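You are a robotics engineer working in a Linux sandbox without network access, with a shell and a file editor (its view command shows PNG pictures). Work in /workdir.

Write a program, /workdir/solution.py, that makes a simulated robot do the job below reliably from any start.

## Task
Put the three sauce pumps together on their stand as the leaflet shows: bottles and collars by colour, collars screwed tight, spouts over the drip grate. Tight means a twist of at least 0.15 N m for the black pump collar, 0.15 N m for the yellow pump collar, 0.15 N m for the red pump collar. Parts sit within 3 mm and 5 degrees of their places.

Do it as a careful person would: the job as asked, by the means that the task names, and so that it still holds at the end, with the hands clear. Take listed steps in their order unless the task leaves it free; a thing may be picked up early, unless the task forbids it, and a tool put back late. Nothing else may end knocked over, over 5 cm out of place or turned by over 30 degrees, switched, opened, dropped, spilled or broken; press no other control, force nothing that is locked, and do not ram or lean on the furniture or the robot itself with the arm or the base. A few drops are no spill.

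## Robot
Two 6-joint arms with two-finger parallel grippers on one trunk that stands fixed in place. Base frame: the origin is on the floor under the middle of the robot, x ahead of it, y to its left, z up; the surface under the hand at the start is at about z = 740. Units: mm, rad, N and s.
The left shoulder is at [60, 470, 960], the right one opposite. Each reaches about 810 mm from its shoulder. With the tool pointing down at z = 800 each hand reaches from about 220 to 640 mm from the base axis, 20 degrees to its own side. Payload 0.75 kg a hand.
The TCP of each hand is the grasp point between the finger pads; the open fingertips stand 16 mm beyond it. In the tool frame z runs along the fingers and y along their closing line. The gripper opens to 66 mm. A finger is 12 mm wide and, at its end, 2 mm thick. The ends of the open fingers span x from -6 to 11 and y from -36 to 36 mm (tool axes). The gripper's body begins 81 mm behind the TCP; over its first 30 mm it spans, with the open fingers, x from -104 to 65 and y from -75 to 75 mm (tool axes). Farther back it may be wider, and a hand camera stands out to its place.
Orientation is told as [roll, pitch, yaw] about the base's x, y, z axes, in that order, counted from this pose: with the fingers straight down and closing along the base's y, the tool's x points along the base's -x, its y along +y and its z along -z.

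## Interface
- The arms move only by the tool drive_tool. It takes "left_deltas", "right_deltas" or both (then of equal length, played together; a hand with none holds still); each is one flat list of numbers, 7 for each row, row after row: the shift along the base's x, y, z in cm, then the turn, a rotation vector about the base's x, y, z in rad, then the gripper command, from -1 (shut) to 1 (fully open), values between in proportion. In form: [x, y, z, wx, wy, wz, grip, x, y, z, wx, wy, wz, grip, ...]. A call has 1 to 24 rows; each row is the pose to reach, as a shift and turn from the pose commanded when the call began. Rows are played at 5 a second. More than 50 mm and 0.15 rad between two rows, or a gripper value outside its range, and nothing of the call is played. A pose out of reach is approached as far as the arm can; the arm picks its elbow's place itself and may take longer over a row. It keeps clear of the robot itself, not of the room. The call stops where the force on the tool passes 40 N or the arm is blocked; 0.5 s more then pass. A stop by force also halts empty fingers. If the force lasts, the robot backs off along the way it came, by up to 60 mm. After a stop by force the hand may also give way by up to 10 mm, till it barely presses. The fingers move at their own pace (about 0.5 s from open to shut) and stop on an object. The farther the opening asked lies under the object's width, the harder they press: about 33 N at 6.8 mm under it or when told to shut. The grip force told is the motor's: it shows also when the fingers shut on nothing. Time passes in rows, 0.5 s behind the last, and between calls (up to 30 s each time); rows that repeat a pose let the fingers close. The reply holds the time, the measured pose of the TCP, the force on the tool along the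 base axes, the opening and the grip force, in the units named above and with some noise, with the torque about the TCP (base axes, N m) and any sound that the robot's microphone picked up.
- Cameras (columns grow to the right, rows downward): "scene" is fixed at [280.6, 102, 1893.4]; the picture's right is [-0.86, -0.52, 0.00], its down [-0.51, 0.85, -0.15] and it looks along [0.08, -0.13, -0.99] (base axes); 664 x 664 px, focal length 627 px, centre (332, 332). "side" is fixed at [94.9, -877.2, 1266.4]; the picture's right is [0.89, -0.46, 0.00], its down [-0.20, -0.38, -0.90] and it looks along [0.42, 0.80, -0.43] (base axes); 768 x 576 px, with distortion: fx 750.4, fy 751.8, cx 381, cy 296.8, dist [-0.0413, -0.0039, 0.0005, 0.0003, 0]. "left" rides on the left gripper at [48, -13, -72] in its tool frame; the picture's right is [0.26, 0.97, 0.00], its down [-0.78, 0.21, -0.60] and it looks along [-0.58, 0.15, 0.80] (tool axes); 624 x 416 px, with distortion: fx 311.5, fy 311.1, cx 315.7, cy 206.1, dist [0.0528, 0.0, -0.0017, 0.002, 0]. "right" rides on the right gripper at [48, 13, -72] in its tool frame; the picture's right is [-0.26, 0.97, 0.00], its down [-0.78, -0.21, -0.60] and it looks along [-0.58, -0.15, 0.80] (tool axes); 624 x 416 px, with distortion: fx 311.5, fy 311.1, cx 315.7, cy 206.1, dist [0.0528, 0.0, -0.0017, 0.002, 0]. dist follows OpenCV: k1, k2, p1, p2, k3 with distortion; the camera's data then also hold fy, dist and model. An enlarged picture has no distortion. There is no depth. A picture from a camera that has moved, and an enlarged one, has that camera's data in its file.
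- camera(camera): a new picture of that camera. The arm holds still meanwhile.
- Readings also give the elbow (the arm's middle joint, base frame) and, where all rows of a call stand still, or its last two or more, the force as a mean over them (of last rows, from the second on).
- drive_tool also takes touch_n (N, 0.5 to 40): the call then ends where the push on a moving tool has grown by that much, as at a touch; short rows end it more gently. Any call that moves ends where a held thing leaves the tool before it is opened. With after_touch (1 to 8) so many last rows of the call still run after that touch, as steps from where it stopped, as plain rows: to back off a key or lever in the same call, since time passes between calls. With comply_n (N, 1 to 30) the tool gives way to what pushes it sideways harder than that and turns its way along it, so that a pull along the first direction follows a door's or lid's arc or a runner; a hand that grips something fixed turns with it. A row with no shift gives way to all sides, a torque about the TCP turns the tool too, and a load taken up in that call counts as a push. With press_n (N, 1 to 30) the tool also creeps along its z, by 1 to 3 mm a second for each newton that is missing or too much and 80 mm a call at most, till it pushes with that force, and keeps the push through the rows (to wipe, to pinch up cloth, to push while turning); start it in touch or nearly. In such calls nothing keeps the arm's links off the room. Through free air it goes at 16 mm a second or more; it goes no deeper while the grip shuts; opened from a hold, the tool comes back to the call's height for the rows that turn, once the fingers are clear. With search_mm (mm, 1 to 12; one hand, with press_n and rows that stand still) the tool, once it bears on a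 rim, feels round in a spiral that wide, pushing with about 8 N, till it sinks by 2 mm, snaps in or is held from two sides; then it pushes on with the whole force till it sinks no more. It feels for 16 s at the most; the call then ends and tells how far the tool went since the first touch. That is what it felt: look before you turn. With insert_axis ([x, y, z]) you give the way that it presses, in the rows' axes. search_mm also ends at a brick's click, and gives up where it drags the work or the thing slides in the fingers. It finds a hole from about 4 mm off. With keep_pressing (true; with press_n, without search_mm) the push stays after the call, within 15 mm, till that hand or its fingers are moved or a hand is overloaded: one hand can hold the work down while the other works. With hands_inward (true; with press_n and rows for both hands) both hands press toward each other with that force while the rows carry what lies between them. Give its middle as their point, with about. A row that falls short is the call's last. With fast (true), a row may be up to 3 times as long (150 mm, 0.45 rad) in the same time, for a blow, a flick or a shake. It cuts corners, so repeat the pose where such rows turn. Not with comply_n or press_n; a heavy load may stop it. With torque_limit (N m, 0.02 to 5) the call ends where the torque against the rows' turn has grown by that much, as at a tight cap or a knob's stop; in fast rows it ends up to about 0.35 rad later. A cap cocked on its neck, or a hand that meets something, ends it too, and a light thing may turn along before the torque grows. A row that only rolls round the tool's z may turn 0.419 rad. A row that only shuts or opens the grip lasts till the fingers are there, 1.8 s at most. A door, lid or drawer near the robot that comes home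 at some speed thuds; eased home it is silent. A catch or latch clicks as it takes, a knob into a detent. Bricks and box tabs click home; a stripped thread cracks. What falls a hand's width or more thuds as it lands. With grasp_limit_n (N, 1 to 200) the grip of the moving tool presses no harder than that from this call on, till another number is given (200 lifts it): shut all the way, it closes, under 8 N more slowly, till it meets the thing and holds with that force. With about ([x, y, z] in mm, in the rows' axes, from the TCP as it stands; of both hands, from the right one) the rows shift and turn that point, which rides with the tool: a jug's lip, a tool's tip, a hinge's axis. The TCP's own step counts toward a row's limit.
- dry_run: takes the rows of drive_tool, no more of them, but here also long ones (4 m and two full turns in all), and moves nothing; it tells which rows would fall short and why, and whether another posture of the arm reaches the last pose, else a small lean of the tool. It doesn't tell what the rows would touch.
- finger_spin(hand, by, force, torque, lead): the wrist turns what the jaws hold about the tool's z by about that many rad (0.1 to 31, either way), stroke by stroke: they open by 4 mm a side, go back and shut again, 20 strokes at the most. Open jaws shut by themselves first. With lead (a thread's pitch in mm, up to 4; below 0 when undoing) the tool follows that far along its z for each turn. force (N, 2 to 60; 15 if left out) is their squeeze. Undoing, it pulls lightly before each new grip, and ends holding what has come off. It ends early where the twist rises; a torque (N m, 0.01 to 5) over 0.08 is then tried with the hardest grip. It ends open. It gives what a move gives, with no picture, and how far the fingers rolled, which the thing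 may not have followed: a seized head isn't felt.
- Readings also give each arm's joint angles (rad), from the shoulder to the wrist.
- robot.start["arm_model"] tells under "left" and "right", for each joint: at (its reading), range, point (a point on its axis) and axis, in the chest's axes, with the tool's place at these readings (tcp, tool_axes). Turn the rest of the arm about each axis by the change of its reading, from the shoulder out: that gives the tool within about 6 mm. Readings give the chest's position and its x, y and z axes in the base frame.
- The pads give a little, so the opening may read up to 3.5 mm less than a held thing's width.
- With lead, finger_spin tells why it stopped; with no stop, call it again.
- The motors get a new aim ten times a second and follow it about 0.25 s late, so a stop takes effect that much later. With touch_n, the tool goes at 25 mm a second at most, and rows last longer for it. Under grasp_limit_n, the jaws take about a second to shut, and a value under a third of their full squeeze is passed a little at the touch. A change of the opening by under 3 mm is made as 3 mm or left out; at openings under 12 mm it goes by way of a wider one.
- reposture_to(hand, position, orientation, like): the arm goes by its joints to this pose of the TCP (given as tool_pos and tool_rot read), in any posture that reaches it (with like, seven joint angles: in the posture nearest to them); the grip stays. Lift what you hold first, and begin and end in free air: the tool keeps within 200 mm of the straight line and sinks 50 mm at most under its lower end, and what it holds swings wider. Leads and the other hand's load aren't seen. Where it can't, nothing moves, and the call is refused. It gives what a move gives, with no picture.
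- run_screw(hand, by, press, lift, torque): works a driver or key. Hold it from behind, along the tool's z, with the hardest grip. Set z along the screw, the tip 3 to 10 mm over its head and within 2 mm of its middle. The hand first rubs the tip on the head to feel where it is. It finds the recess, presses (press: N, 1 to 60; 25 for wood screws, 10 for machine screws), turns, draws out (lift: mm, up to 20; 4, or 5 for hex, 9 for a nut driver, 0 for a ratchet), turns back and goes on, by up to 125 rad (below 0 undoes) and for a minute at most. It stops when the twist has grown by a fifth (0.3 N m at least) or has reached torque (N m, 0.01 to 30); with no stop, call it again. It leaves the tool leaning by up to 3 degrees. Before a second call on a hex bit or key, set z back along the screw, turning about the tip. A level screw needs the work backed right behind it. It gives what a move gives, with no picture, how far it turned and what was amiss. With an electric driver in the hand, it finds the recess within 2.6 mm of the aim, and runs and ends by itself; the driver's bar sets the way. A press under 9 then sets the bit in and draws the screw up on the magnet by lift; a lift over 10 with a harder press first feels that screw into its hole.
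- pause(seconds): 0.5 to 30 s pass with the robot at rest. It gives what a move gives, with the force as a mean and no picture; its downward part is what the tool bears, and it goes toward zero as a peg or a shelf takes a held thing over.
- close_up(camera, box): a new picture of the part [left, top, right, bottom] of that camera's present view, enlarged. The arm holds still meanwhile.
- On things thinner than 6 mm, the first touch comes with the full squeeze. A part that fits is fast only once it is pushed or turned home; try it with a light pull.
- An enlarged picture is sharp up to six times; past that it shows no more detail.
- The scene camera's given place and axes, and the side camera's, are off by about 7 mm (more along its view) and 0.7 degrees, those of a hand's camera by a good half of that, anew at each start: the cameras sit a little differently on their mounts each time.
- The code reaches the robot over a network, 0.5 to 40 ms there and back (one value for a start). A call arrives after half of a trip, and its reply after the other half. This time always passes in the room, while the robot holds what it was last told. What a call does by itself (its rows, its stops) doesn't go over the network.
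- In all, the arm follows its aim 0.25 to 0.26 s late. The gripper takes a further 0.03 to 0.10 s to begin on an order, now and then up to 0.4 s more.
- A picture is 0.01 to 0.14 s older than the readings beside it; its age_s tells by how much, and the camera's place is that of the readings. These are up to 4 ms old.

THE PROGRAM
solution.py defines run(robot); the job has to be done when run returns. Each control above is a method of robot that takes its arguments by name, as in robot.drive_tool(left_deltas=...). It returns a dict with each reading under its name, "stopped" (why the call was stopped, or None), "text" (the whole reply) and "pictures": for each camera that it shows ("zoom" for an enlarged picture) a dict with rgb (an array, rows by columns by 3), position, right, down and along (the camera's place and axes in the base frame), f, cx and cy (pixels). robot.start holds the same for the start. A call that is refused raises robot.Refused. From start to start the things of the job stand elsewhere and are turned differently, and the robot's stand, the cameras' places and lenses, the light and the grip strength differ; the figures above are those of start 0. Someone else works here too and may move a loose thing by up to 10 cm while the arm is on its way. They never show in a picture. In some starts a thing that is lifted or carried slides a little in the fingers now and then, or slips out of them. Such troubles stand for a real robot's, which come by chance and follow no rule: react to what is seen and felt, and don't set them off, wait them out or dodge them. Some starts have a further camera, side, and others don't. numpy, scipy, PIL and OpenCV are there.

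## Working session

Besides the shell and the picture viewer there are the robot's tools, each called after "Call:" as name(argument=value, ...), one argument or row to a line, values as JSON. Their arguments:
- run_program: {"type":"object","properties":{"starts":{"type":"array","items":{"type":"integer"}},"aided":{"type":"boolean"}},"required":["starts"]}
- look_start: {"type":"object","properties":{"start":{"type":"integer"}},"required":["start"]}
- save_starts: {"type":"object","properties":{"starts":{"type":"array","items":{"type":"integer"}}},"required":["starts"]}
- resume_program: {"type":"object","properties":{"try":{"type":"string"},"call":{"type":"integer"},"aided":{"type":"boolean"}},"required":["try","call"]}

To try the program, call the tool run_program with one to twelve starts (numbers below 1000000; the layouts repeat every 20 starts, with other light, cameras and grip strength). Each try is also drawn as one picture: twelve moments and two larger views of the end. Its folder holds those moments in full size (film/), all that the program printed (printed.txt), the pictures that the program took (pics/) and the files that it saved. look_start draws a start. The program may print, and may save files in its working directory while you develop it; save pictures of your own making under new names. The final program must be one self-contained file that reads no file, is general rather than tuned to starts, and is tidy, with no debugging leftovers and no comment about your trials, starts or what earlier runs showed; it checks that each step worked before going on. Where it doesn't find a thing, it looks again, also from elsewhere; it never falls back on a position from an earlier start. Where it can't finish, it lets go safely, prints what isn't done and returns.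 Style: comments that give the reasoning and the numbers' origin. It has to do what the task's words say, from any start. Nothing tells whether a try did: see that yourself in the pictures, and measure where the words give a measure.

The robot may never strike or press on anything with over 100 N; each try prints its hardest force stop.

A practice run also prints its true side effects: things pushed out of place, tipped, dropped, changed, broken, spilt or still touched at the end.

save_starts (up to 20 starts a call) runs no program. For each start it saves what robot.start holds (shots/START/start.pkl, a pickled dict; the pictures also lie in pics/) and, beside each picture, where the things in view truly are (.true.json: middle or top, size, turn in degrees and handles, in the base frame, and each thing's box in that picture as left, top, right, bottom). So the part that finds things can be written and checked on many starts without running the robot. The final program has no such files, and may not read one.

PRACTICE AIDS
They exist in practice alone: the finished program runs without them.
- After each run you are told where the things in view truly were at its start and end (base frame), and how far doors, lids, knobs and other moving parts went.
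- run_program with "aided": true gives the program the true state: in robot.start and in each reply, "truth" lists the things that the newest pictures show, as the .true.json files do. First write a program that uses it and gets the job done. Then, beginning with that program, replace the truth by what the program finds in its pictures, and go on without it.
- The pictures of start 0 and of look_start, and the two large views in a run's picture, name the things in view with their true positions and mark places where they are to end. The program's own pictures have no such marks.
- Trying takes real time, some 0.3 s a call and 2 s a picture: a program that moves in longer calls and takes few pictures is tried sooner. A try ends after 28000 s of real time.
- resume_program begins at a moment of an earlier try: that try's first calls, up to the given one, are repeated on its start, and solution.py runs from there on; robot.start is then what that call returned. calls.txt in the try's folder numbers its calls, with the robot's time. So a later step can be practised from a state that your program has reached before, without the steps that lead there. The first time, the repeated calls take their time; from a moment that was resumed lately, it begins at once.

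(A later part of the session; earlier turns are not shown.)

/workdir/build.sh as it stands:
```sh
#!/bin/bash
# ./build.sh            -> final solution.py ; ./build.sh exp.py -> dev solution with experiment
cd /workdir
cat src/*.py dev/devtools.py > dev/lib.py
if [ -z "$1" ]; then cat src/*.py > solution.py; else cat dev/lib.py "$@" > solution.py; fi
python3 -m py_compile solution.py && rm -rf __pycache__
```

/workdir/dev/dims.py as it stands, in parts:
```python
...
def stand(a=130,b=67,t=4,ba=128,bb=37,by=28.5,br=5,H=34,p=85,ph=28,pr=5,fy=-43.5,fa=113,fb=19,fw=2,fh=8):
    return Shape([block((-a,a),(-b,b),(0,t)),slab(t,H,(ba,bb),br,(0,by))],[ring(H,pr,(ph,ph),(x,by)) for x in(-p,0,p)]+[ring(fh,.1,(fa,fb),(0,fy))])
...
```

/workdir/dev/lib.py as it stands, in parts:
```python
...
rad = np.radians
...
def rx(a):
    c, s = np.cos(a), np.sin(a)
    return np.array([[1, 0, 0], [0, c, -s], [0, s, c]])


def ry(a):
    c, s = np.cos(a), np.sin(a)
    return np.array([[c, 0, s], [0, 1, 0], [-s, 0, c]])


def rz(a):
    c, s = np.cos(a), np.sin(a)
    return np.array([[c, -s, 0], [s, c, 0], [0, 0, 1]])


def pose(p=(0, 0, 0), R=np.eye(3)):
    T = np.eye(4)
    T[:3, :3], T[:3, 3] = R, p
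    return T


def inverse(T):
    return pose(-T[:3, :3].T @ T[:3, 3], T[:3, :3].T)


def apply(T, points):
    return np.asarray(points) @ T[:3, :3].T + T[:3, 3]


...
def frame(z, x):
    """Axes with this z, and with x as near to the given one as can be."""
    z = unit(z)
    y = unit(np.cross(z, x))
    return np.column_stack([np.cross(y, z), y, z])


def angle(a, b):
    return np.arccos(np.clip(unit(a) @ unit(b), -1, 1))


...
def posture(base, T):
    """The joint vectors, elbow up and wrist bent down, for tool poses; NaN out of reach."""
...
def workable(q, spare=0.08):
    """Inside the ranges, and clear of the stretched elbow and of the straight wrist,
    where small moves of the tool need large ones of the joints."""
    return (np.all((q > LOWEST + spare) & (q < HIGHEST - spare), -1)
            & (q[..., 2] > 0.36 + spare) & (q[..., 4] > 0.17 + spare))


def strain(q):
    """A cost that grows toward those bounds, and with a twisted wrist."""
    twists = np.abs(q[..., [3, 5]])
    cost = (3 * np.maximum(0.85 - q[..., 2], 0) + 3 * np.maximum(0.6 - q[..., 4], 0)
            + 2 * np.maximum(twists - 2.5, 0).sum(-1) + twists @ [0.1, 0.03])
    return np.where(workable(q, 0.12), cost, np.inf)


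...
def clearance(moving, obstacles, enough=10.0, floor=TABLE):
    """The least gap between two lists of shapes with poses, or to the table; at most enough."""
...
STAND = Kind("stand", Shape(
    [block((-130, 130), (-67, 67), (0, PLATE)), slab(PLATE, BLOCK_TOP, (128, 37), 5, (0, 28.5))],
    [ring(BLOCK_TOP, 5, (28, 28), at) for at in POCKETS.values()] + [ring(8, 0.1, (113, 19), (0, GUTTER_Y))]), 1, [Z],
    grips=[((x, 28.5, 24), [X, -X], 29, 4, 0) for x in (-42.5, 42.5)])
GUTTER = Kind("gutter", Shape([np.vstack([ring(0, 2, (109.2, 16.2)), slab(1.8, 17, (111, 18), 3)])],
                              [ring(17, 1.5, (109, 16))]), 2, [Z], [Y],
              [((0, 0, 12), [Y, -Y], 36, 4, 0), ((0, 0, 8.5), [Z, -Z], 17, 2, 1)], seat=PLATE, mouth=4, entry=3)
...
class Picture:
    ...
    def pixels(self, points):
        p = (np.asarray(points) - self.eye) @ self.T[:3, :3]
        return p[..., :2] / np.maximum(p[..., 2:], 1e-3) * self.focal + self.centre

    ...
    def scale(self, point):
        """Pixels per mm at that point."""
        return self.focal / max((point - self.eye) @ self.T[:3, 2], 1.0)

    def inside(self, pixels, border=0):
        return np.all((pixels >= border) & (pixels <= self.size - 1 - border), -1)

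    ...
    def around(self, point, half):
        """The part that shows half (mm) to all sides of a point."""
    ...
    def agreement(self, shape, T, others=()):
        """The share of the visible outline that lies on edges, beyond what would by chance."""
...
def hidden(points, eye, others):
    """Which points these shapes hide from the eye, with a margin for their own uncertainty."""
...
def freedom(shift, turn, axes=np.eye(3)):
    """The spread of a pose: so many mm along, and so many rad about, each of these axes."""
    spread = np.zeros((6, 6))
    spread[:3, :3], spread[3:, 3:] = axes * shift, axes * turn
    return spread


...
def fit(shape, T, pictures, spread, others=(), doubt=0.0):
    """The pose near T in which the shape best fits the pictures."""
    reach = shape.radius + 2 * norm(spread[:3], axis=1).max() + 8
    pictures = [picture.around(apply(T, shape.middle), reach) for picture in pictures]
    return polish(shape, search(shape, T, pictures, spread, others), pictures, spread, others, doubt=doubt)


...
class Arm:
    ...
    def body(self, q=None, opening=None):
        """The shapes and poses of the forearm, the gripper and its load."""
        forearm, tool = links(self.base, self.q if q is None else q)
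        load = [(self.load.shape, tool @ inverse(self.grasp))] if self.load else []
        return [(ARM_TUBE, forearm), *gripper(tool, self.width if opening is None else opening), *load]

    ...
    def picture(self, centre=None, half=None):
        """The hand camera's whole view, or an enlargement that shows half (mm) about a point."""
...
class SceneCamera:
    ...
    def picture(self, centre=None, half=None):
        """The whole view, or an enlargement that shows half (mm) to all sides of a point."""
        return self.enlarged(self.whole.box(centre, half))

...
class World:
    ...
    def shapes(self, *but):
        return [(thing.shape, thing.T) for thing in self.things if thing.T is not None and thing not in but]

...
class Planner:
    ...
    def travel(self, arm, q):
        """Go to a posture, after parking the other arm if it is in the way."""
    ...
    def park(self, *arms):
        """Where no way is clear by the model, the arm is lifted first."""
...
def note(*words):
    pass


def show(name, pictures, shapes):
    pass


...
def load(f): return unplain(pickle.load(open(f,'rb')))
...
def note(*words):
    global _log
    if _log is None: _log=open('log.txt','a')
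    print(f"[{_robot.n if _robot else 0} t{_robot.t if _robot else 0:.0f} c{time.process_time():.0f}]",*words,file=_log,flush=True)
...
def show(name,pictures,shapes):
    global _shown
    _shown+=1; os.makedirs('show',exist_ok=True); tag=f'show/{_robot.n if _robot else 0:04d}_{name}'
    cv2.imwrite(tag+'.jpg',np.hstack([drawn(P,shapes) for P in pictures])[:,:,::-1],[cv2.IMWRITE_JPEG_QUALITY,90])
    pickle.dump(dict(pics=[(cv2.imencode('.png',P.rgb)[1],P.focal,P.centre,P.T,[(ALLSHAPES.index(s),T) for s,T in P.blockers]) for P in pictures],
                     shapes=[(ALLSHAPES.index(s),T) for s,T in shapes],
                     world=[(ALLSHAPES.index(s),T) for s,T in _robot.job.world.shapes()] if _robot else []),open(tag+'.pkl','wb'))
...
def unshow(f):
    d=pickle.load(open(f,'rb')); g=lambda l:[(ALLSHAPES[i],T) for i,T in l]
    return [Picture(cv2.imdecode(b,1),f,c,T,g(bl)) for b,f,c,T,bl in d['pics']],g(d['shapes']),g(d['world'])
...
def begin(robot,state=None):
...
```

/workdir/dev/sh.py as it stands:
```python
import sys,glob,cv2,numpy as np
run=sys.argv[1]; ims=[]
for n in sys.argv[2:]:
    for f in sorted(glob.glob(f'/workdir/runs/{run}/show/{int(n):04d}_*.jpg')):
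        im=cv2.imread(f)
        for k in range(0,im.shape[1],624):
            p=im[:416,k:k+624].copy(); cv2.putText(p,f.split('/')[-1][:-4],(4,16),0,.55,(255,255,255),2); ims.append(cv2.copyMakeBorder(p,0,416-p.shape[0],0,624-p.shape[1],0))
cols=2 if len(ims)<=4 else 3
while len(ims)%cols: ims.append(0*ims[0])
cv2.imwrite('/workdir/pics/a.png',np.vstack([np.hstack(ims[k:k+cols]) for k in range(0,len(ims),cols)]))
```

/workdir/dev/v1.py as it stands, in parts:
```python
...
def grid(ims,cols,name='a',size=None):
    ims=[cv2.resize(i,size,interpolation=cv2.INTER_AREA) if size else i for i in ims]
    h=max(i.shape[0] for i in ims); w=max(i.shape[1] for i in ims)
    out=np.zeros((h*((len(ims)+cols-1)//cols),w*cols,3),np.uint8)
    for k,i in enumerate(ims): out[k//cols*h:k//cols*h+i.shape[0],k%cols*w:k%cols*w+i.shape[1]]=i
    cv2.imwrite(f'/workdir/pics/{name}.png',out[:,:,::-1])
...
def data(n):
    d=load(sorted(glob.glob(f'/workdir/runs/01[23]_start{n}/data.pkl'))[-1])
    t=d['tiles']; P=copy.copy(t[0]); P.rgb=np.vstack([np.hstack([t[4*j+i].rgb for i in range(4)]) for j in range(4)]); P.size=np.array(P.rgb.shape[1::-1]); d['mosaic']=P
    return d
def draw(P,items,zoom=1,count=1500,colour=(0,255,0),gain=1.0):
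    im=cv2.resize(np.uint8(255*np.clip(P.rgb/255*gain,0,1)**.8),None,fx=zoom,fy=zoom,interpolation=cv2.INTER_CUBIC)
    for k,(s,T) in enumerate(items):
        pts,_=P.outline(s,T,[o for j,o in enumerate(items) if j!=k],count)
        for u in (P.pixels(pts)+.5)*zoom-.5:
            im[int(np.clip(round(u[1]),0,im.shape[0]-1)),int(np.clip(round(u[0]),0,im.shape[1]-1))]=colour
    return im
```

Call:
resume_program(
  try="runs/016_start5",
  call=97,
  aided=true,
)

```text
start 5: the program ran to its end; ended at 148 s after 12 calls; force stops 1, the hardest at 40 N; side effects: none; picture: runs/017_start5/film.png
truly, at the start (base frame, mm): sauce stand middle [497.0, -22.0, 757.0], turned -91.0 degrees; black sauce bottle middle [651.0, 333.0, 795.0], turned -136.0 degrees; pump barrel middle [605.0, -419.0, 758.0], turned 22.0 degrees; pump spring middle [336.0, -131.0, 751.0], turned 105.0 degrees; pump head middle [494.0, -397.0, 775.0], turned -168.0 degrees; yellow sauce bottle middle [609.0, 223.0, 799.0], turned 4.0 degrees; pump barrel middle [644.0, -335.0, 749.0], turned -2.0 degrees; pump spring middle [502.0, -185.0, 759.0], turned 91.0 degrees; pump head middle [397.0, -405.0, 757.0], turned -82.0 degrees; red sauce bottle middle [558.0, 398.0, 799.0], turned -89.0 degrees; pump barrel middle [641.0, -255.0, 753.0], turned 103.0 degrees; pump spring middle [444.0, -262.0, 759.0], turned -35.0 degrees; pump head middle [362.0, -183.0, 753.0], turned -116.0 degrees; drip gutter middle [404.0, 311.0, 756.0], turned -89.0 degrees; drip grate middle [337.0, 311.0, 758.0], turned -89.0 degrees; black pump collar middle [478.0, 248.0, 760.0], turned -176.0 degrees
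truly, at the end (base frame, mm): sauce stand middle [375.0, 20.0, 757.0], turned -90.0 degrees; black sauce bottle middle [651.0, 333.0, 795.0], turned -136.0 degrees; pump barrel middle [605.0, -419.0, 758.0], turned 22.0 degrees; pump spring middle [336.0, -131.0, 751.0], turned 105.0 degrees; pump head middle [494.0, -397.0, 775.0], turned -168.0 degrees; yellow sauce bottle middle [609.0, 223.0, 799.0], turned 4.0 degrees; pump barrel middle [644.0, -335.0, 749.0], turned -2.0 degrees; pump spring middle [502.0, -185.0, 759.0], turned 91.0 degrees; pump head middle [397.0, -405.0, 757.0], turned -82.0 degrees; red sauce bottle middle [558.0, 398.0, 799.0], turned -89.0 degrees; pump barrel middle [641.0, -255.0, 753.0], turned 103.0 degrees; pump spring middle [444.0, -262.0, 759.0], turned -35.0 degrees; pump head middle [362.0, -183.0, 753.0], turned -116.0 degrees; drip gutter middle [335.0, 19.0, 757.0], turned -90.0 degrees; drip grate middle [337.0, 311.0, 758.0], turned -89.0 degrees; black pump collar middle [478.0, 248.0, 760.0], turned -176.0 degrees
```

```bash
cd /workdir; cat runs/017_start5/log.txt | cut -c1-330; ls runs/017_start5/show | grep jpg; python3 dev/sh.py 017_start5 104 105 106 107 108
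```

```text
[98 t144 c0] t: 144.2
left_tool_pos: [339.6, 14.5, 765.7]
left_tool_rot: [0.012, 0.232, -1.607]
left_wrist_force: [2.4, -5.0, 4.2]
left_mean force: [-1.77, 1.58, 11.23]
left_torque: [-0.36, -0.13, -0.09]
left_width: 35.5
left_gripper_force: 23.5
left_joint angles: [1.068, 1.044, 0.0, 0.866, -0.131, 1.429, -0.51]
left_elbow: [199.1, 215.9, 1060.0]
right_tool_pos: [464.6, -172.2, 921.6]
right_tool_rot: [1.047, 0.669, 0.431]
right_wrist_force: [-4.4, -1.1, -0.1]
right_mean force: [-8.91, -2.83, 2.02]
right_torque: [0.02, -0.1, -0.11]
right_width: 39.4
right_gripper_force: 0.0
right_joint angles: [0.304, 0.916, 0.0, 0.977, 1.019, 1.847, 0.239]
right_elbow: [321.9, -387.9, 1094.9]
left joints allow a turn about the tool's z of: [2.443, -3.491]
the left tool went since the first touch: [0.7, 0.9, -2.7]
chest position: [0.1, -0.0, 960.0]
chest axes: [[1.0, 0.0, 0.0002], [0.0, 1.0, -0.0001], [-0.0002, 0.0001, 1.0]]
stops so far: 1, the hardest at 40 N
stopped in row 2 (left hand): the force on the tool passed its limit at 40 N (the readings are from after the stop); the commanded pose is now the measured one
[98 t144 c0] [-1.51 -0.16 -3.06 -0.02 -0.    0.01]
[99 t144 c1]   register left stand 0.56 [-1.37  0.65  2.04]
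[100 t144 c1]   register right stand 0.57 [-0.58  1.62 -1.67]
[100 t144 c1] sight gutter [0.57 0.52] in hand [ 1.62  1.6  -1.19 -0.01 -0.06  0.  ] to seat [-2.92 -1.3  -4.02] tilt [-0.06 -0.01]
[103 t148 c1]   register left stand 0.69 [ 2.44 -0.68 -3.93]
[104 t148 c1]   register right stand 0.63 [-0.02  1.21 -1.59]
[104 t148 c1] check gutter [0.5  0.64] [ 1.35  2.24  0.33  0.   -0.11 -0.01]
0100_sight.jpg
0104_check.jpg
0105_zoom.jpg
0106_zoom.jpg
0107_zoom.jpg
0108_zoom.jpg
```

View /workdir/pics/a.png

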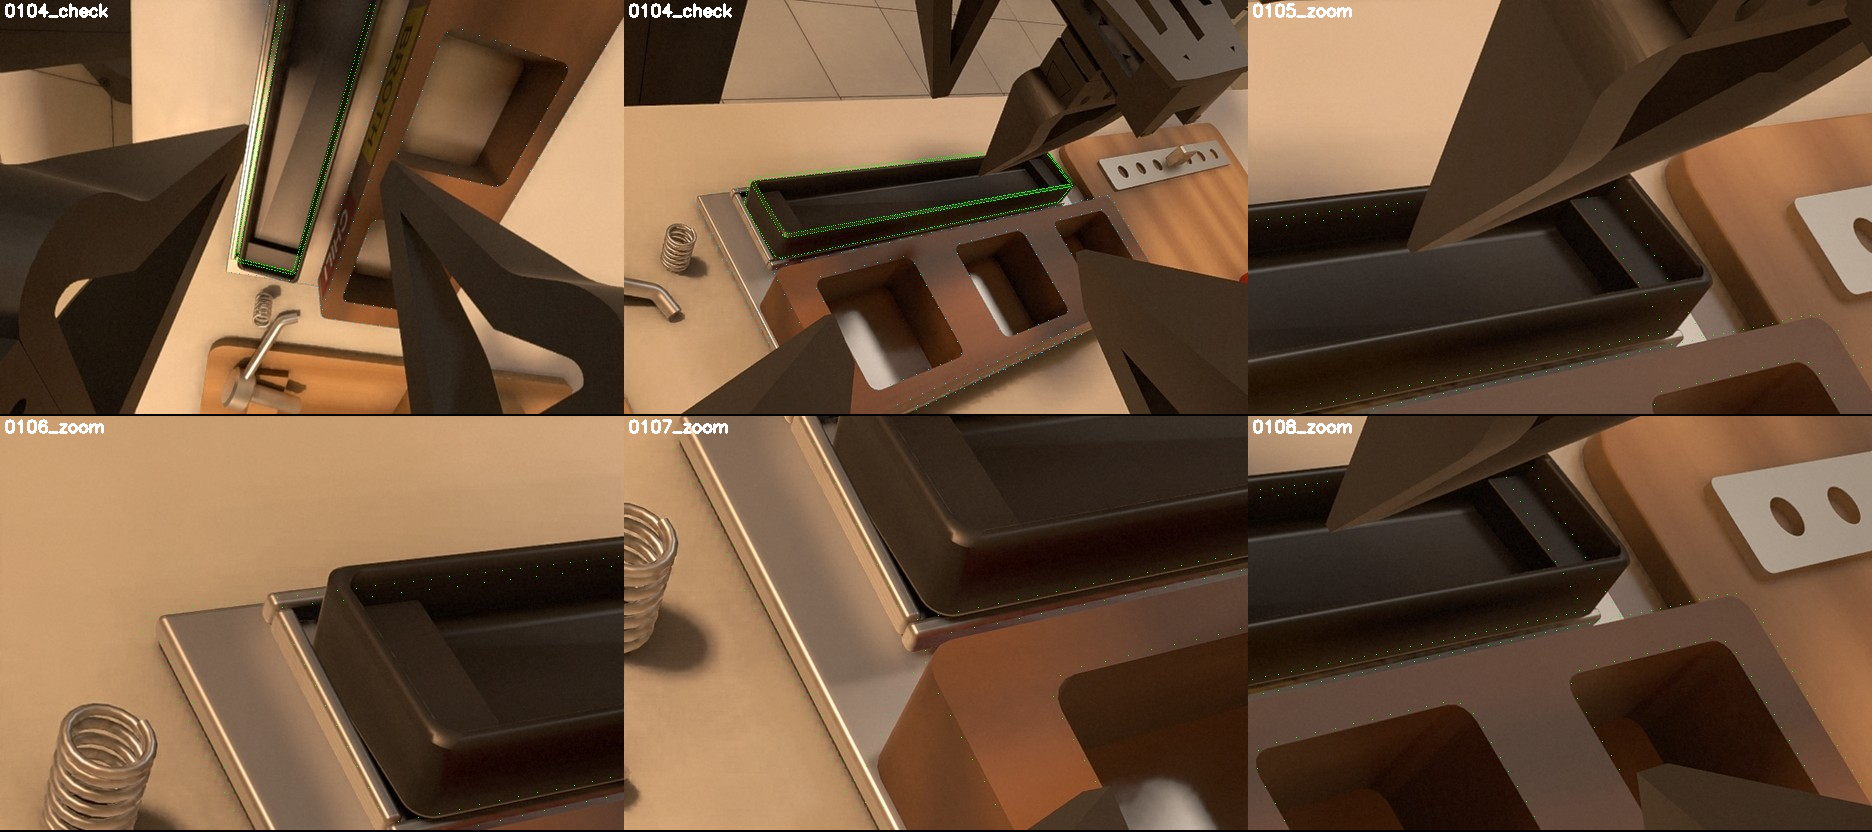

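```bash
cd /workdir; cat dev/dims.py; cat dev/e6.py; sed -n 1,60p dev/an17.py
```

```text
from v1 import *
from scipy.spatial import cKDTree
def bottle(h=27.5,r=8,top=81.5,sh=3,shw=22,ch=2.5,nr=14.5,bore=10.75,H=102):
    return Shape([np.vstack([ring(0,r-ch*.6,(h-ch,h-ch)),slab(ch,top,(h,h),r),ring(top+sh,r,(shw,shw))]),lathe((top,nr),(H,nr))],[ring(H,bore)])
def barrel(L=93,tr=4,c0=50,c1=56,br=10,f0=90,fr=13.5,bore=6.65):
    return Shape([lathe((0,tr),(c0,tr)),lathe((c0,tr),(c1,br),(f0,br)),lathe((f0,fr),(L,fr))],[ring(L,bore)])
def collar(R=18.6,h=17,nr=9.7,H=24,bore=6.5):
    return Shape([lathe((0,R),(h,R)),lathe((h,nr),(H,nr))],[ring(H,bore)])
def head(sr=6,c0=45,H=60,cr=13,ch=1.2,sc=1,sz=52,pr=3.5,by=62,ty=70,tz=44):
    return Shape([lathe((0,sr-sc),(sc,sr),(c0,sr)),lathe((c0,cr-ch),(c0+ch,cr),(H-ch,cr),(H,cr-ch)),rod((0,-10,sz),(0,-by,sz),pr),rod((0,-by,sz),(0,-ty,tz),pr)])
def spring(R=5.4,w=.6,turns=7,H=22,hand=1):
    t=np.linspace(0,1,int(24*7))
    return Shape([lathe((0,6),(22,6))],coil=(np.column_stack([R*np.cos(t*turns*2*np.pi),hand*R*np.sin(t*turns*2*np.pi),w+t*(H-2*w)]),w))
def gutter(a=111,b=18,r=3,H=17,wall=2,ch=1):
    return Shape([np.vstack([ring(0,r-ch*.6,(a-ch,b-ch)),slab(ch,H,(a,b),r)])],[ring(H,1.5,(a-wall,b-wall))])
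def grate(a=107,b=14,r=3,t=3,ta=12,tb=4,H=21,hr=6,x1=28,x2=56,x3=84):
    return Shape([slab(0,t,(a,b),r),slab(t,H,(ta,tb),1.2)],[ring(t,hr,at=(s*x,0)) for s in(1,-1) for x in (x1,x2,x3)])
def stand(a=130,b=67,t=4,ba=128,bb=37,by=28.5,br=5,H=34,p=85,ph=28,pr=5,fy=-43.5,fa=113,fb=19,fw=2,fh=8):
    return Shape([block((-a,a),(-b,b),(0,t)),slab(t,H,(ba,bb),br,(0,by))],[ring(H,pr,(ph,ph),(x,by)) for x in(-p,0,p)]+[ring(fh,.1,(fa,fb),(0,fy))])
def rack(a=160,b=140,r=15,x1=90,x2=20,x3=-109,w1=15,w2=15,w3=12.5,L=119,L3=116,h1=38,h2=30,h3=12,p=85,r1=4.3,r2=6.4,r3=6.6):
    rails=((x1,w1,h1,r1),(x2,w2,h2,r2),(x3,w3,h3,r3)); Ls={x1:L,x2:L,x3:L3}
    return Shape([slab(0,8,(a,b),r),*[block((x-w,x+w),(-Ls[x],Ls[x]),(8,h)) for x,w,h,_ in rails]],[ring(h,q,at=(x,y)) for x,w,h,q in rails for y in(-p,0,p)])
def defaults(f): return dict(zip(f.__code__.co_varnames,f.__defaults__))
def refine(f,cases,free,spread=None,rounds=4,**fixed):
    """cases: list of [T,pictures,spread]; adjusts the dims named in free"""
    par={**defaults(f),**fixed}
    for it in range(rounds):
        s=f(**par); var=[f(**{**par,k:par[k]+.1}) for k in free]
        A=np.eye(len(free))*1.; b=np.zeros(len(free))
        for c in cases:
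            T,pics,spread=c; T,sh=polish(s,T,pics,spread,reaches=(1,.7,.5)); c[0]=T; mid=apply(T,s.middle)
            rows=[];rhs=[]
            for P in pics:
                pts,n=P.outline(s,T,(),900); u=P.pixels(pts); sc=P.scale(mid); win=np.hypot((1.5 if it<rounds-2 else .6)*sc,1.5)
                if len(pts)<10: continue
                o,cl=P.offsets(u,n,win); w=np.sqrt(cl/(1+(2*o/win)**2)**2*(60/900)/(.1+(.1*sc)**2))
                slope=np.column_stack([((P.pixels(pts+.01*d)-u)*n).sum(1) for d in np.eye(3)])*100
                J=np.hstack([slope,np.cross(pts-mid,slope)])@spread; cols=[]
                for v in var:
                    p2,n2=P.outline(v,T,(),6000); _,j=cKDTree(p2).query(pts); d=((P.pixels(p2[j])-u)*n2[j]).sum(1)*(n2[j]*n).sum(1)/.1
                    cols.append(np.where((np.abs(d)<1.6*sc)&(np.abs((n2[j]*n).sum(1))>.99),d,0))
                rows.append(np.hstack([J,np.transpose(cols)])*w[:,None]); rhs.append(o*w)
            M=np.vstack(rows); r=np.concatenate(rhs); N=M.T@M; N[:6,:6]+=np.eye(6); g=M.T@r
            K=np.linalg.solve(N[:6,:6],N[:6,6:]); A+=N[6:,6:]-N[6:,:6]@K; b+=g[6:]-K.T@g[:6]
        d=np.linalg.solve(A,b)
        for k,x in zip(free,d): par[k]+=float(np.clip(x,-1.5,1.5))
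    print(f.__name__,' '.join(f'{k}={par[k]:.2f}({e:.2f})' for k,e in zip(free,np.sqrt(np.diag(np.linalg.inv(A))))))
    return par
def run(robot):
    robot=Rec(robot)
    arms={h:Arm(robot,h) for h in SIDE}; scene=SceneCamera(robot)
    for h,a in arms.items(): a.reposture(parked(h))
    c=Calibration(scene,arms); c.run()
    print('cal',len(c.views),[round(float(np.sqrt((m**2).mean())),2) for m in c.misses(c.x)])
    follow_together({a:[parked(h)] for h,a in arms.items()})
    whole=scene.picture(); truth=robot.truth
    tiles=[scene.enlarged([166*i,166*j,166*i+166,166*j+166]) for j in range(4) for i in range(4)]
    S=np.array([t for t in truth if 'stand' in t['name']][0]['centre'])
    rng=np.random.default_rng(1); out=[]
    for h,a in arms.items():
        qs=[]
        while len(qs)<30:
            p=S+rng.normal(size=3)*[30,30,0] if len(qs)%3 else np.array([480,S[1]+SIDE[h]*290,750])+rng.normal(size=3)*[40,40,0]
            az=heading(p-SHOULDER[h])+rng.uniform(-1.4,1.4); d=rz(az)@ry(-rng.uniform(0,1.1))@-Z
            T=pose(p-d*rng.uniform(220,330),frame(d,rz(az)@Y)@rz(rng.uniform(-np.pi,np.pi))@rx(-.25))@inverse(a.mount)
            G=apply(T,gripper(66).corners)
            if G[:,2].min()<(875 if h=='left' else 840) or G[:,0].max()>660: continue
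            q=[q for q in postures(h,T) if workable(q,.1) and abs(q[3])<1.9]
            if q: qs.append(q[0])
        while qs:
            q=min(qs,key=lambda q:np.abs(q-a.q).sum()); qs=[k for k in qs if k is not q]
            try:
                a.straight(shifted(a.tool,Z*max(0,1000-a.tool[2,3])))
            except Trouble: pass
            up=posture_near(h,shifted(forward(h,q),Z*80),q)
            try:
                if up is not None: a.reposture(up)
                a.reposture(q)
            except robot.Refused as e: continue
            out.append(a.picture())
        a.reposture(parked(h))
    save('data',dict(cal=cal_state(scene,arms),whole=whole,tiles=tiles,truth=truth,out=out,x=c.x,told=c.told,middle=c.middle,leaflet=c.print,views=[(v[0].hand,v[0].motors,v[0].focal,v[0].centre,v[1],v[2]) for v in c.views]))
from dims import *
def fk(hand,q,L):
    R=rz(q[0])@rx(L[6])@ry(q[1]); p=SHOULDER[hand]+L[3:6]+R@(UPPER_ARM*(1+L[0]/300))
    R=R@ry(q[2]-np.pi/2); p=p+R[:,0]*(FOREARM+L[1]); R=R@rx(q[3])@ry(q[4])@rx(q[5]); return pose(p+R[:,0]*HAND,R@WRIST_TO_TOOL)
def levers(hand,q):
    R=rz(q[0])@ry(q[1]); e=R@UPPER_ARM; a1=R[:,1]; R=R@ry(q[2]-np.pi/2); f=R[:,0]*300; a3=R[:,0]; R=R@rx(q[3]); a4=R[:,1]; h=(R@ry(q[4]))[:,0]*100
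    tq=lambda a,v: a@np.cross(v,-Z)/300
    return np.array([tq(a1,e),tq(a1,f),tq(a1,h),tq(a3,h),tq(a4,h)])
names=['off']*6+['mount']*6+['len']*2+['x']+['base']*3+['tilt']+['sag']*7+['gear']*6+['f']+['sign']*2
sp=np.r_[.02,.02,.02,.04,.04,.04,[3]*3,[.006]*3,[3]*3,[5]*3,.01,[.03]*7,[.01]*6,.01,.02,.02]
def cam(hand,m,a,told):
    l=levers(hand,m); s=a[19:26]
    q=m+a[:6]+np.array([0,s[0]*l[0]+s[1]*l[1]+s[2]*l[2],s[3]*l[1]+s[4]*l[2],s[5]*l[3],s[6]*l[4],0])+a[26:32]*(m-[0,0,1.5,0,1,0])+np.array([0,0,0,a[33]*np.tanh(l[3]*30),a[34]*np.tanh(l[4]*30),0])
    return fk(hand,q,a[12:19])@nudged(told,a[6:12])
for n in (3,14,16):
    d=data(n); obs,objs=pickle.load(open(f'/tmp/obs{n}.pkl','rb')); keys=list(objs); L=d['leaflet']; N=len(sp)
    def res(y,use,detail=False):
        x=np.zeros(len(S)); x[use]=y*S[use]
        arm={'left':x[9:9+N],'right':x[9+N:9+2*N]}; O={k:nudged(objs[k][1],x[9+2*N+6*i:][:6]) for i,k in enumerate(keys)}
        L.T=nudged(d['told'],x[3:9]); pl=d['middle']+X*x[2],rz(x[1])@ry(-1.1-x[0])@Z; out=[]
        for h,m,f,c,here,there in d['views']:
            p=apply(inverse(cam(h,m,arm[h],d['cal'][h][2])),L.on_plane(here,*pl)); out.append((p[:,:2]/p[:,2:]*f*(1+arm[h][32])+c-there).ravel())
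        C={i:cam(P.hand,P.motors,arm[P.hand],d['cal'][P.hand][2]) for i,P in enumerate(d['out'])}; C[-1]=L.T
        o2=[]
        for i,k,pts,nn,u,f,_ in obs:
            p=apply(inverse(C[i])@O[k],pts[::3]); o2.append(((p[:,:2]/p[:,2:]*(1+(arm[d['out'][i].hand][32] if i>=0 else 0))-u[::3])*nn[::3]).sum(1)*f)
        if detail: return x,O,out,o2
        return np.concatenate(out+[o/np.sqrt(np.sqrt(1+np.mean(o**2)/1.))*.6 for o in o2]+[y*.5])
    S=np.r_[.2,.3,60,[7]*3,[.01]*3,sp,sp,np.tile([20,20,.3,.0005,.0005,.05],len(keys))]
    x0=np.zeros(len(S)); x0[:9]=d['x'][:9]; x0[9:21]=d['x'][9:21]; x0[9+N:21+N]=d['x'][21:]
    allobs=obs; allviews=d['views']
    def evaluate(x,label):
        global obs
        obs=allobs; use=np.zeros(len(S),bool); use[9+2*N:]=True
        Sx=S.copy(); Sx[9+2*N:]=np.tile([20,20,20,.02,.02,.05],len(keys))
        base=x.copy()
        C={i:cam(P.hand,P.motors,x[9:9+N] if P.hand=='left' else x[9+N:9+2*N],d['cal'][P.hand][2]) for i,P in enumerate(d['out'])}; C[-1]=nudged(d['told'],x[3:9])
        rep=[]
        for k in ('sauce stand','rack'):
            mine=[o for o in allobs if o[1]==k]
            def r(y,sel): 
                out=[]
                for i,_,pts,nn,u,f,_ in sel:
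                    p=apply(inverse(C[i])@nudged(objs[k][1],y),pts); out.append(((p[:,:2]/p[:,2:]-u)*nn).sum(1)*p[:,2])
                return out
            hv=[o for o in mine if o[0]>=0]
            y=least_squares(lambda y:np.concatenate(r(y,hv)),np.zeros(6),loss='cauchy',f_scale=.7).x
            rm=[np.sqrt(np.mean(o**2)) for o in r(y,hv)]
            T=nudged(objs[k][1],y)
            rep.append(f"{k[-5:]} n{len(hv)} mm {np.median(rm):.2f} 80% {np.percentile(rm,80):.2f} scene {np.sqrt(np.mean(r(y,[o for o in mine if o[0]<0])[0]**2)):.2f} z {T[2,3]:.1f} tilt {np.degrees(angle(T[:3,2],Z)):.2f}")
        print(n,label,' | '.join(rep))
    evaluate(x0,'leaflet only')
    use=np.r_[[True]*9,np.tile([k in ['off','mount'] for k in names],2),[True]*6*len(keys)]
    for cnt in (2,4,30):
        sel=[]
        for h in SIDE:
            ids=sorted({o[0] for o in allobs if o[0]>=0 and o[1]=='sauce stand' and d['out'][o[0]].hand==h}); sel+=[ids[int(j)] for j in np.linspace(0,len(ids)-1,min(cnt,len(ids)))]
        obs=[o for o in allobs if o[0] in sel+[-1] and o[1] in ('sauce stand','rack')]
        r=least_squares(res,(x0/S)[use],args=(use,),max_nfev=6); evaluate(res(r.x,use,True)[0],f'{cnt} views')
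```

```bash
cd /workdir; cat > dev/m1.py <<'EOF'
from v1 import *
# rectified top views and side crops of the stand's frame from stored hand views
ims=[]
for n in (3,14,16):
    d=data(n); t=[t for t in d['truth'] if 'stand' in t['name']][0]
    T0=pose([*t['centre'][:2],740],rz(rad(t['yaw'])))
    T0=fit(STAND.shape,T0,[d['mosaic']],freedom([10,10,.01],[.001,.001,.03]))
    res=[]
    for P in d['out']:
        if not P.inside(P.pixels(T0[:3,3]),60): continue
        T=fit(STAND.shape,T0,[P],freedom(5,.01)); s=P.agreement(STAND.shape,T)
        if s>.5:
            for c in ((-113,-62,8),(113,-62,8),(113,-25,8),(-113,-25,8)):
                p=apply(T,c)
                if P.inside(P.pixels(p),30) and not hidden(p[None],P.eye,P.blockers+[(STAND.shape,T)])[0]: res.append((P.scale(p)*np.sin(angle(P.eye-p,Z)),P,T,p))
    res.sort(key=lambda r:-r[0])
    for s,P,T,p in res[:4]:
        Q=P.around(p,22); ims.append(cv2.resize(draw(Q,[(STAND.shape,T)],5,5000),(400,400)))
grid(ims,4)
EOF
python3 dev/m1.py
```

```text
(no output)
```

View /workdir/pics/a.png

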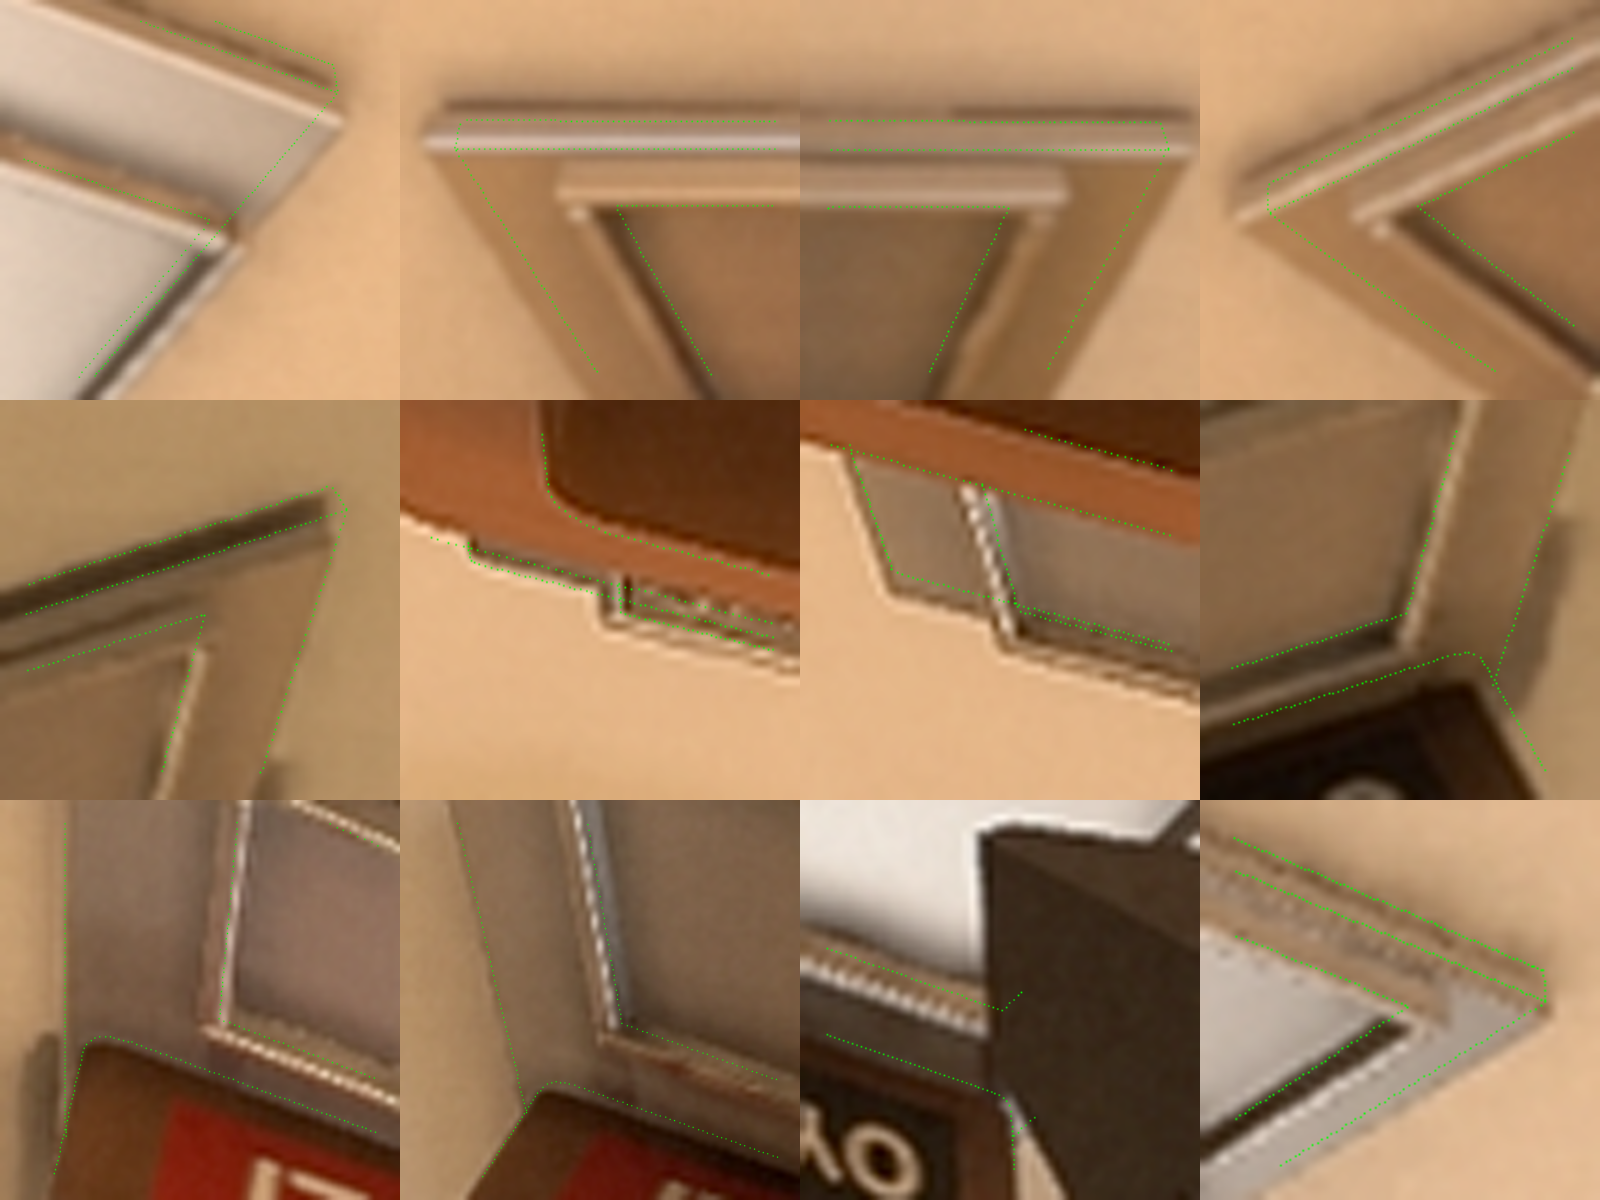

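```bash
cd /workdir; python3 - <<'EOF'
import json,glob,collections
c=collections.Counter()
for f in glob.glob('shots/*/pics/*scene*.true.json'):
    d=json.load(open(f)); d=d if isinstance(d,list) else d.get('things',d)
    for t in d: c[t['name'],tuple(t['size'])]+=1
for k,v in sorted(c.items()): print(k,v)
EOF
cat > dev/x2.py <<'EOF'
def run(robot):
    job,e=begin(robot,'/workdir/runs/016_start5/state/0066_stand.pkl'); robot=job.robot
    w=job.world; pl=job.planner; S=w.stand.T; out=[]
    for h,p,dist in (('right',(110,-20,10),150),('left',(-110,-20,10),150),('left',apply(inverse(S),apply(w.parts[0].T,(95,0,10))),130)):
        a=job.arms[h]; p=apply(S,p)
        for lean,bear in ((0.05,0),(0.7,0),(1.1,1.57),(1.1,-1.57),(1.0,0.8),(1.0,-0.8),(.6,2.4),(.6,-2.4)):
            best=None
            for roll in np.arange(-1.5,1.6,.3):
              for db in (0,.2,-.2,.4,-.4):
                s=rz(bear+db)@ry(-lean)@-Z
                T=pose(p-s*dist*1.15,frame(s,np.cross(s,Z))@rz(roll)@rx(-.3))@inverse(a.mount); q=posture(a.base,T)
                if workable(q) and clearance(a.body(q,66),w.shapes(),15)>=15:
                    c=strain(q)+abs(db)*3+abs(roll)*.3
                    if best is None or c<best[0]: best=c,q
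            if best is None: continue
            a.opening=66
            try: pl.travel(a,best[1])
            except Trouble as t: note(t); continue
            out.append((job.picture(a,None,None),job.picture(a,p,45)))
        pl.park(a)
    for k,(A,B) in enumerate(out):
        robot.n=200+k; show('m',[A,B],[(STAND.shape,S),(GUTTER.shape,w.parts[0].T)])
EOF
./build.sh dev/x2.py
```

```text
('black pump collar', (38.0, 38.0, 24.0)) 20
('black sauce bottle', (55.0, 55.0, 102.0)) 20
('drip grate', (214.0, 28.0, 21.0)) 20
('drip gutter', (222.0, 36.0, 17.0)) 20
('pump barrel', (27.0, 27.0, 93.0)) 60
('pump head', (26.0, 85.0, 60.0)) 60
('pump spring', (12.0, 12.0, 22.0)) 60
('red sauce bottle', (55.0, 55.0, 102.0)) 20
('sauce stand', (260.0, 134.0, 34.0)) 20
('yellow sauce bottle', (55.0, 55.0, 102.0)) 20
```

Call:
resume_program(
  try="runs/016_start5",
  call=66,
  aided=true,
)

```text
start 5: the program ran to its end; ended at 188 s after 45 calls; force stops 0; side effects: none; picture: runs/018_start5/film.png
truly, at the start (base frame, mm): sauce stand middle [497.0, -22.0, 757.0], turned -91.0 degrees; black sauce bottle middle [651.0, 333.0, 795.0], turned -136.0 degrees; pump barrel middle [605.0, -419.0, 758.0], turned 22.0 degrees; pump spring middle [336.0, -131.0, 751.0], turned 105.0 degrees; pump head middle [494.0, -397.0, 775.0], turned -168.0 degrees; yellow sauce bottle middle [609.0, 223.0, 799.0], turned 4.0 degrees; pump barrel middle [644.0, -335.0, 749.0], turned -2.0 degrees; pump spring middle [502.0, -185.0, 759.0], turned 91.0 degrees; pump head middle [397.0, -405.0, 757.0], turned -82.0 degrees; red sauce bottle middle [558.0, 398.0, 799.0], turned -89.0 degrees; pump barrel middle [641.0, -255.0, 753.0], turned 103.0 degrees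; pump spring middle [444.0, -262.0, 759.0], turned -35.0 degrees; pump head middle [362.0, -183.0, 753.0], turned -116.0 degrees; drip gutter middle [404.0, 311.0, 756.0], turned -89.0 degrees; drip grate middle [337.0, 311.0, 758.0], turned -89.0 degrees; black pump collar middle [478.0, 248.0, 760.0], turned -176.0 degrees
truly, at the end (base frame, mm): sauce stand middle [375.0, 20.0, 757.0], turned -90.0 degrees; black sauce bottle middle [651.0, 333.0, 795.0], turned -136.0 degrees; pump barrel middle [605.0, -419.0, 758.0], turned 22.0 degrees; pump spring middle [336.0, -131.0, 751.0], turned 105.0 degrees; pump head middle [494.0, -397.0, 775.0], turned -168.0 degrees; yellow sauce bottle middle [609.0, 223.0, 799.0], turned 4.0 degrees; pump barrel middle [644.0, -335.0, 749.0], turned -2.0 degrees; pump spring middle [502.0, -185.0, 759.0], turned 91.0 degrees; pump head middle [397.0, -405.0, 757.0], turned -82.0 degrees; red sauce bottle middle [558.0, 398.0, 799.0], turned -89.0 degrees; pump barrel middle [641.0, -255.0, 753.0], turned 103.0 degrees; pump spring middle [444.0, -262.0, 759.0], turned -35.0 degrees; pump head middle [362.0, -183.0, 753.0], turned -116.0 degrees; drip gutter middle [404.0, 311.0, 756.0], turned -89.0 degrees; drip grate middle [337.0, 311.0, 758.0], turned -89.0 degrees; black pump collar middle [478.0, 248.0, 760.0], turned -176.0 degrees
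```

```bash
cd /workdir; cat > dev/m2.py <<'EOF'
from v1 import *
ims=[]
for f in sorted(glob.glob('runs/018_start5/show/*.pkl')):
    pics,shapes,_=unshow(f); ims.append(np.uint8(255*(pics[1].rgb/255)**.7))
print(len(ims)); grid(ims[:12],3,size=(624,416)); grid(ims[12:],3,'b',size=(624,416))
EOF
python3 dev/m2.py
```

```text
11Traceback (most recent call last):
  File "/workdir/dev/m2.py", line 5, in <module>
    print(len(ims)); grid(ims[:12],3,size=(624,416)); grid(ims[12:],3,'b',size=(624,416))
                                                      ~~~~^^^^^^^^^^^^^^^^^^^^^^^^^^^^^^^
  File "/workdir/dev/v1.py", line 5, in grid
    h=max(i.shape[0] for i in ims); w=max(i.shape[1] for i in ims)
ValueError: max() iterable argument is empty
```

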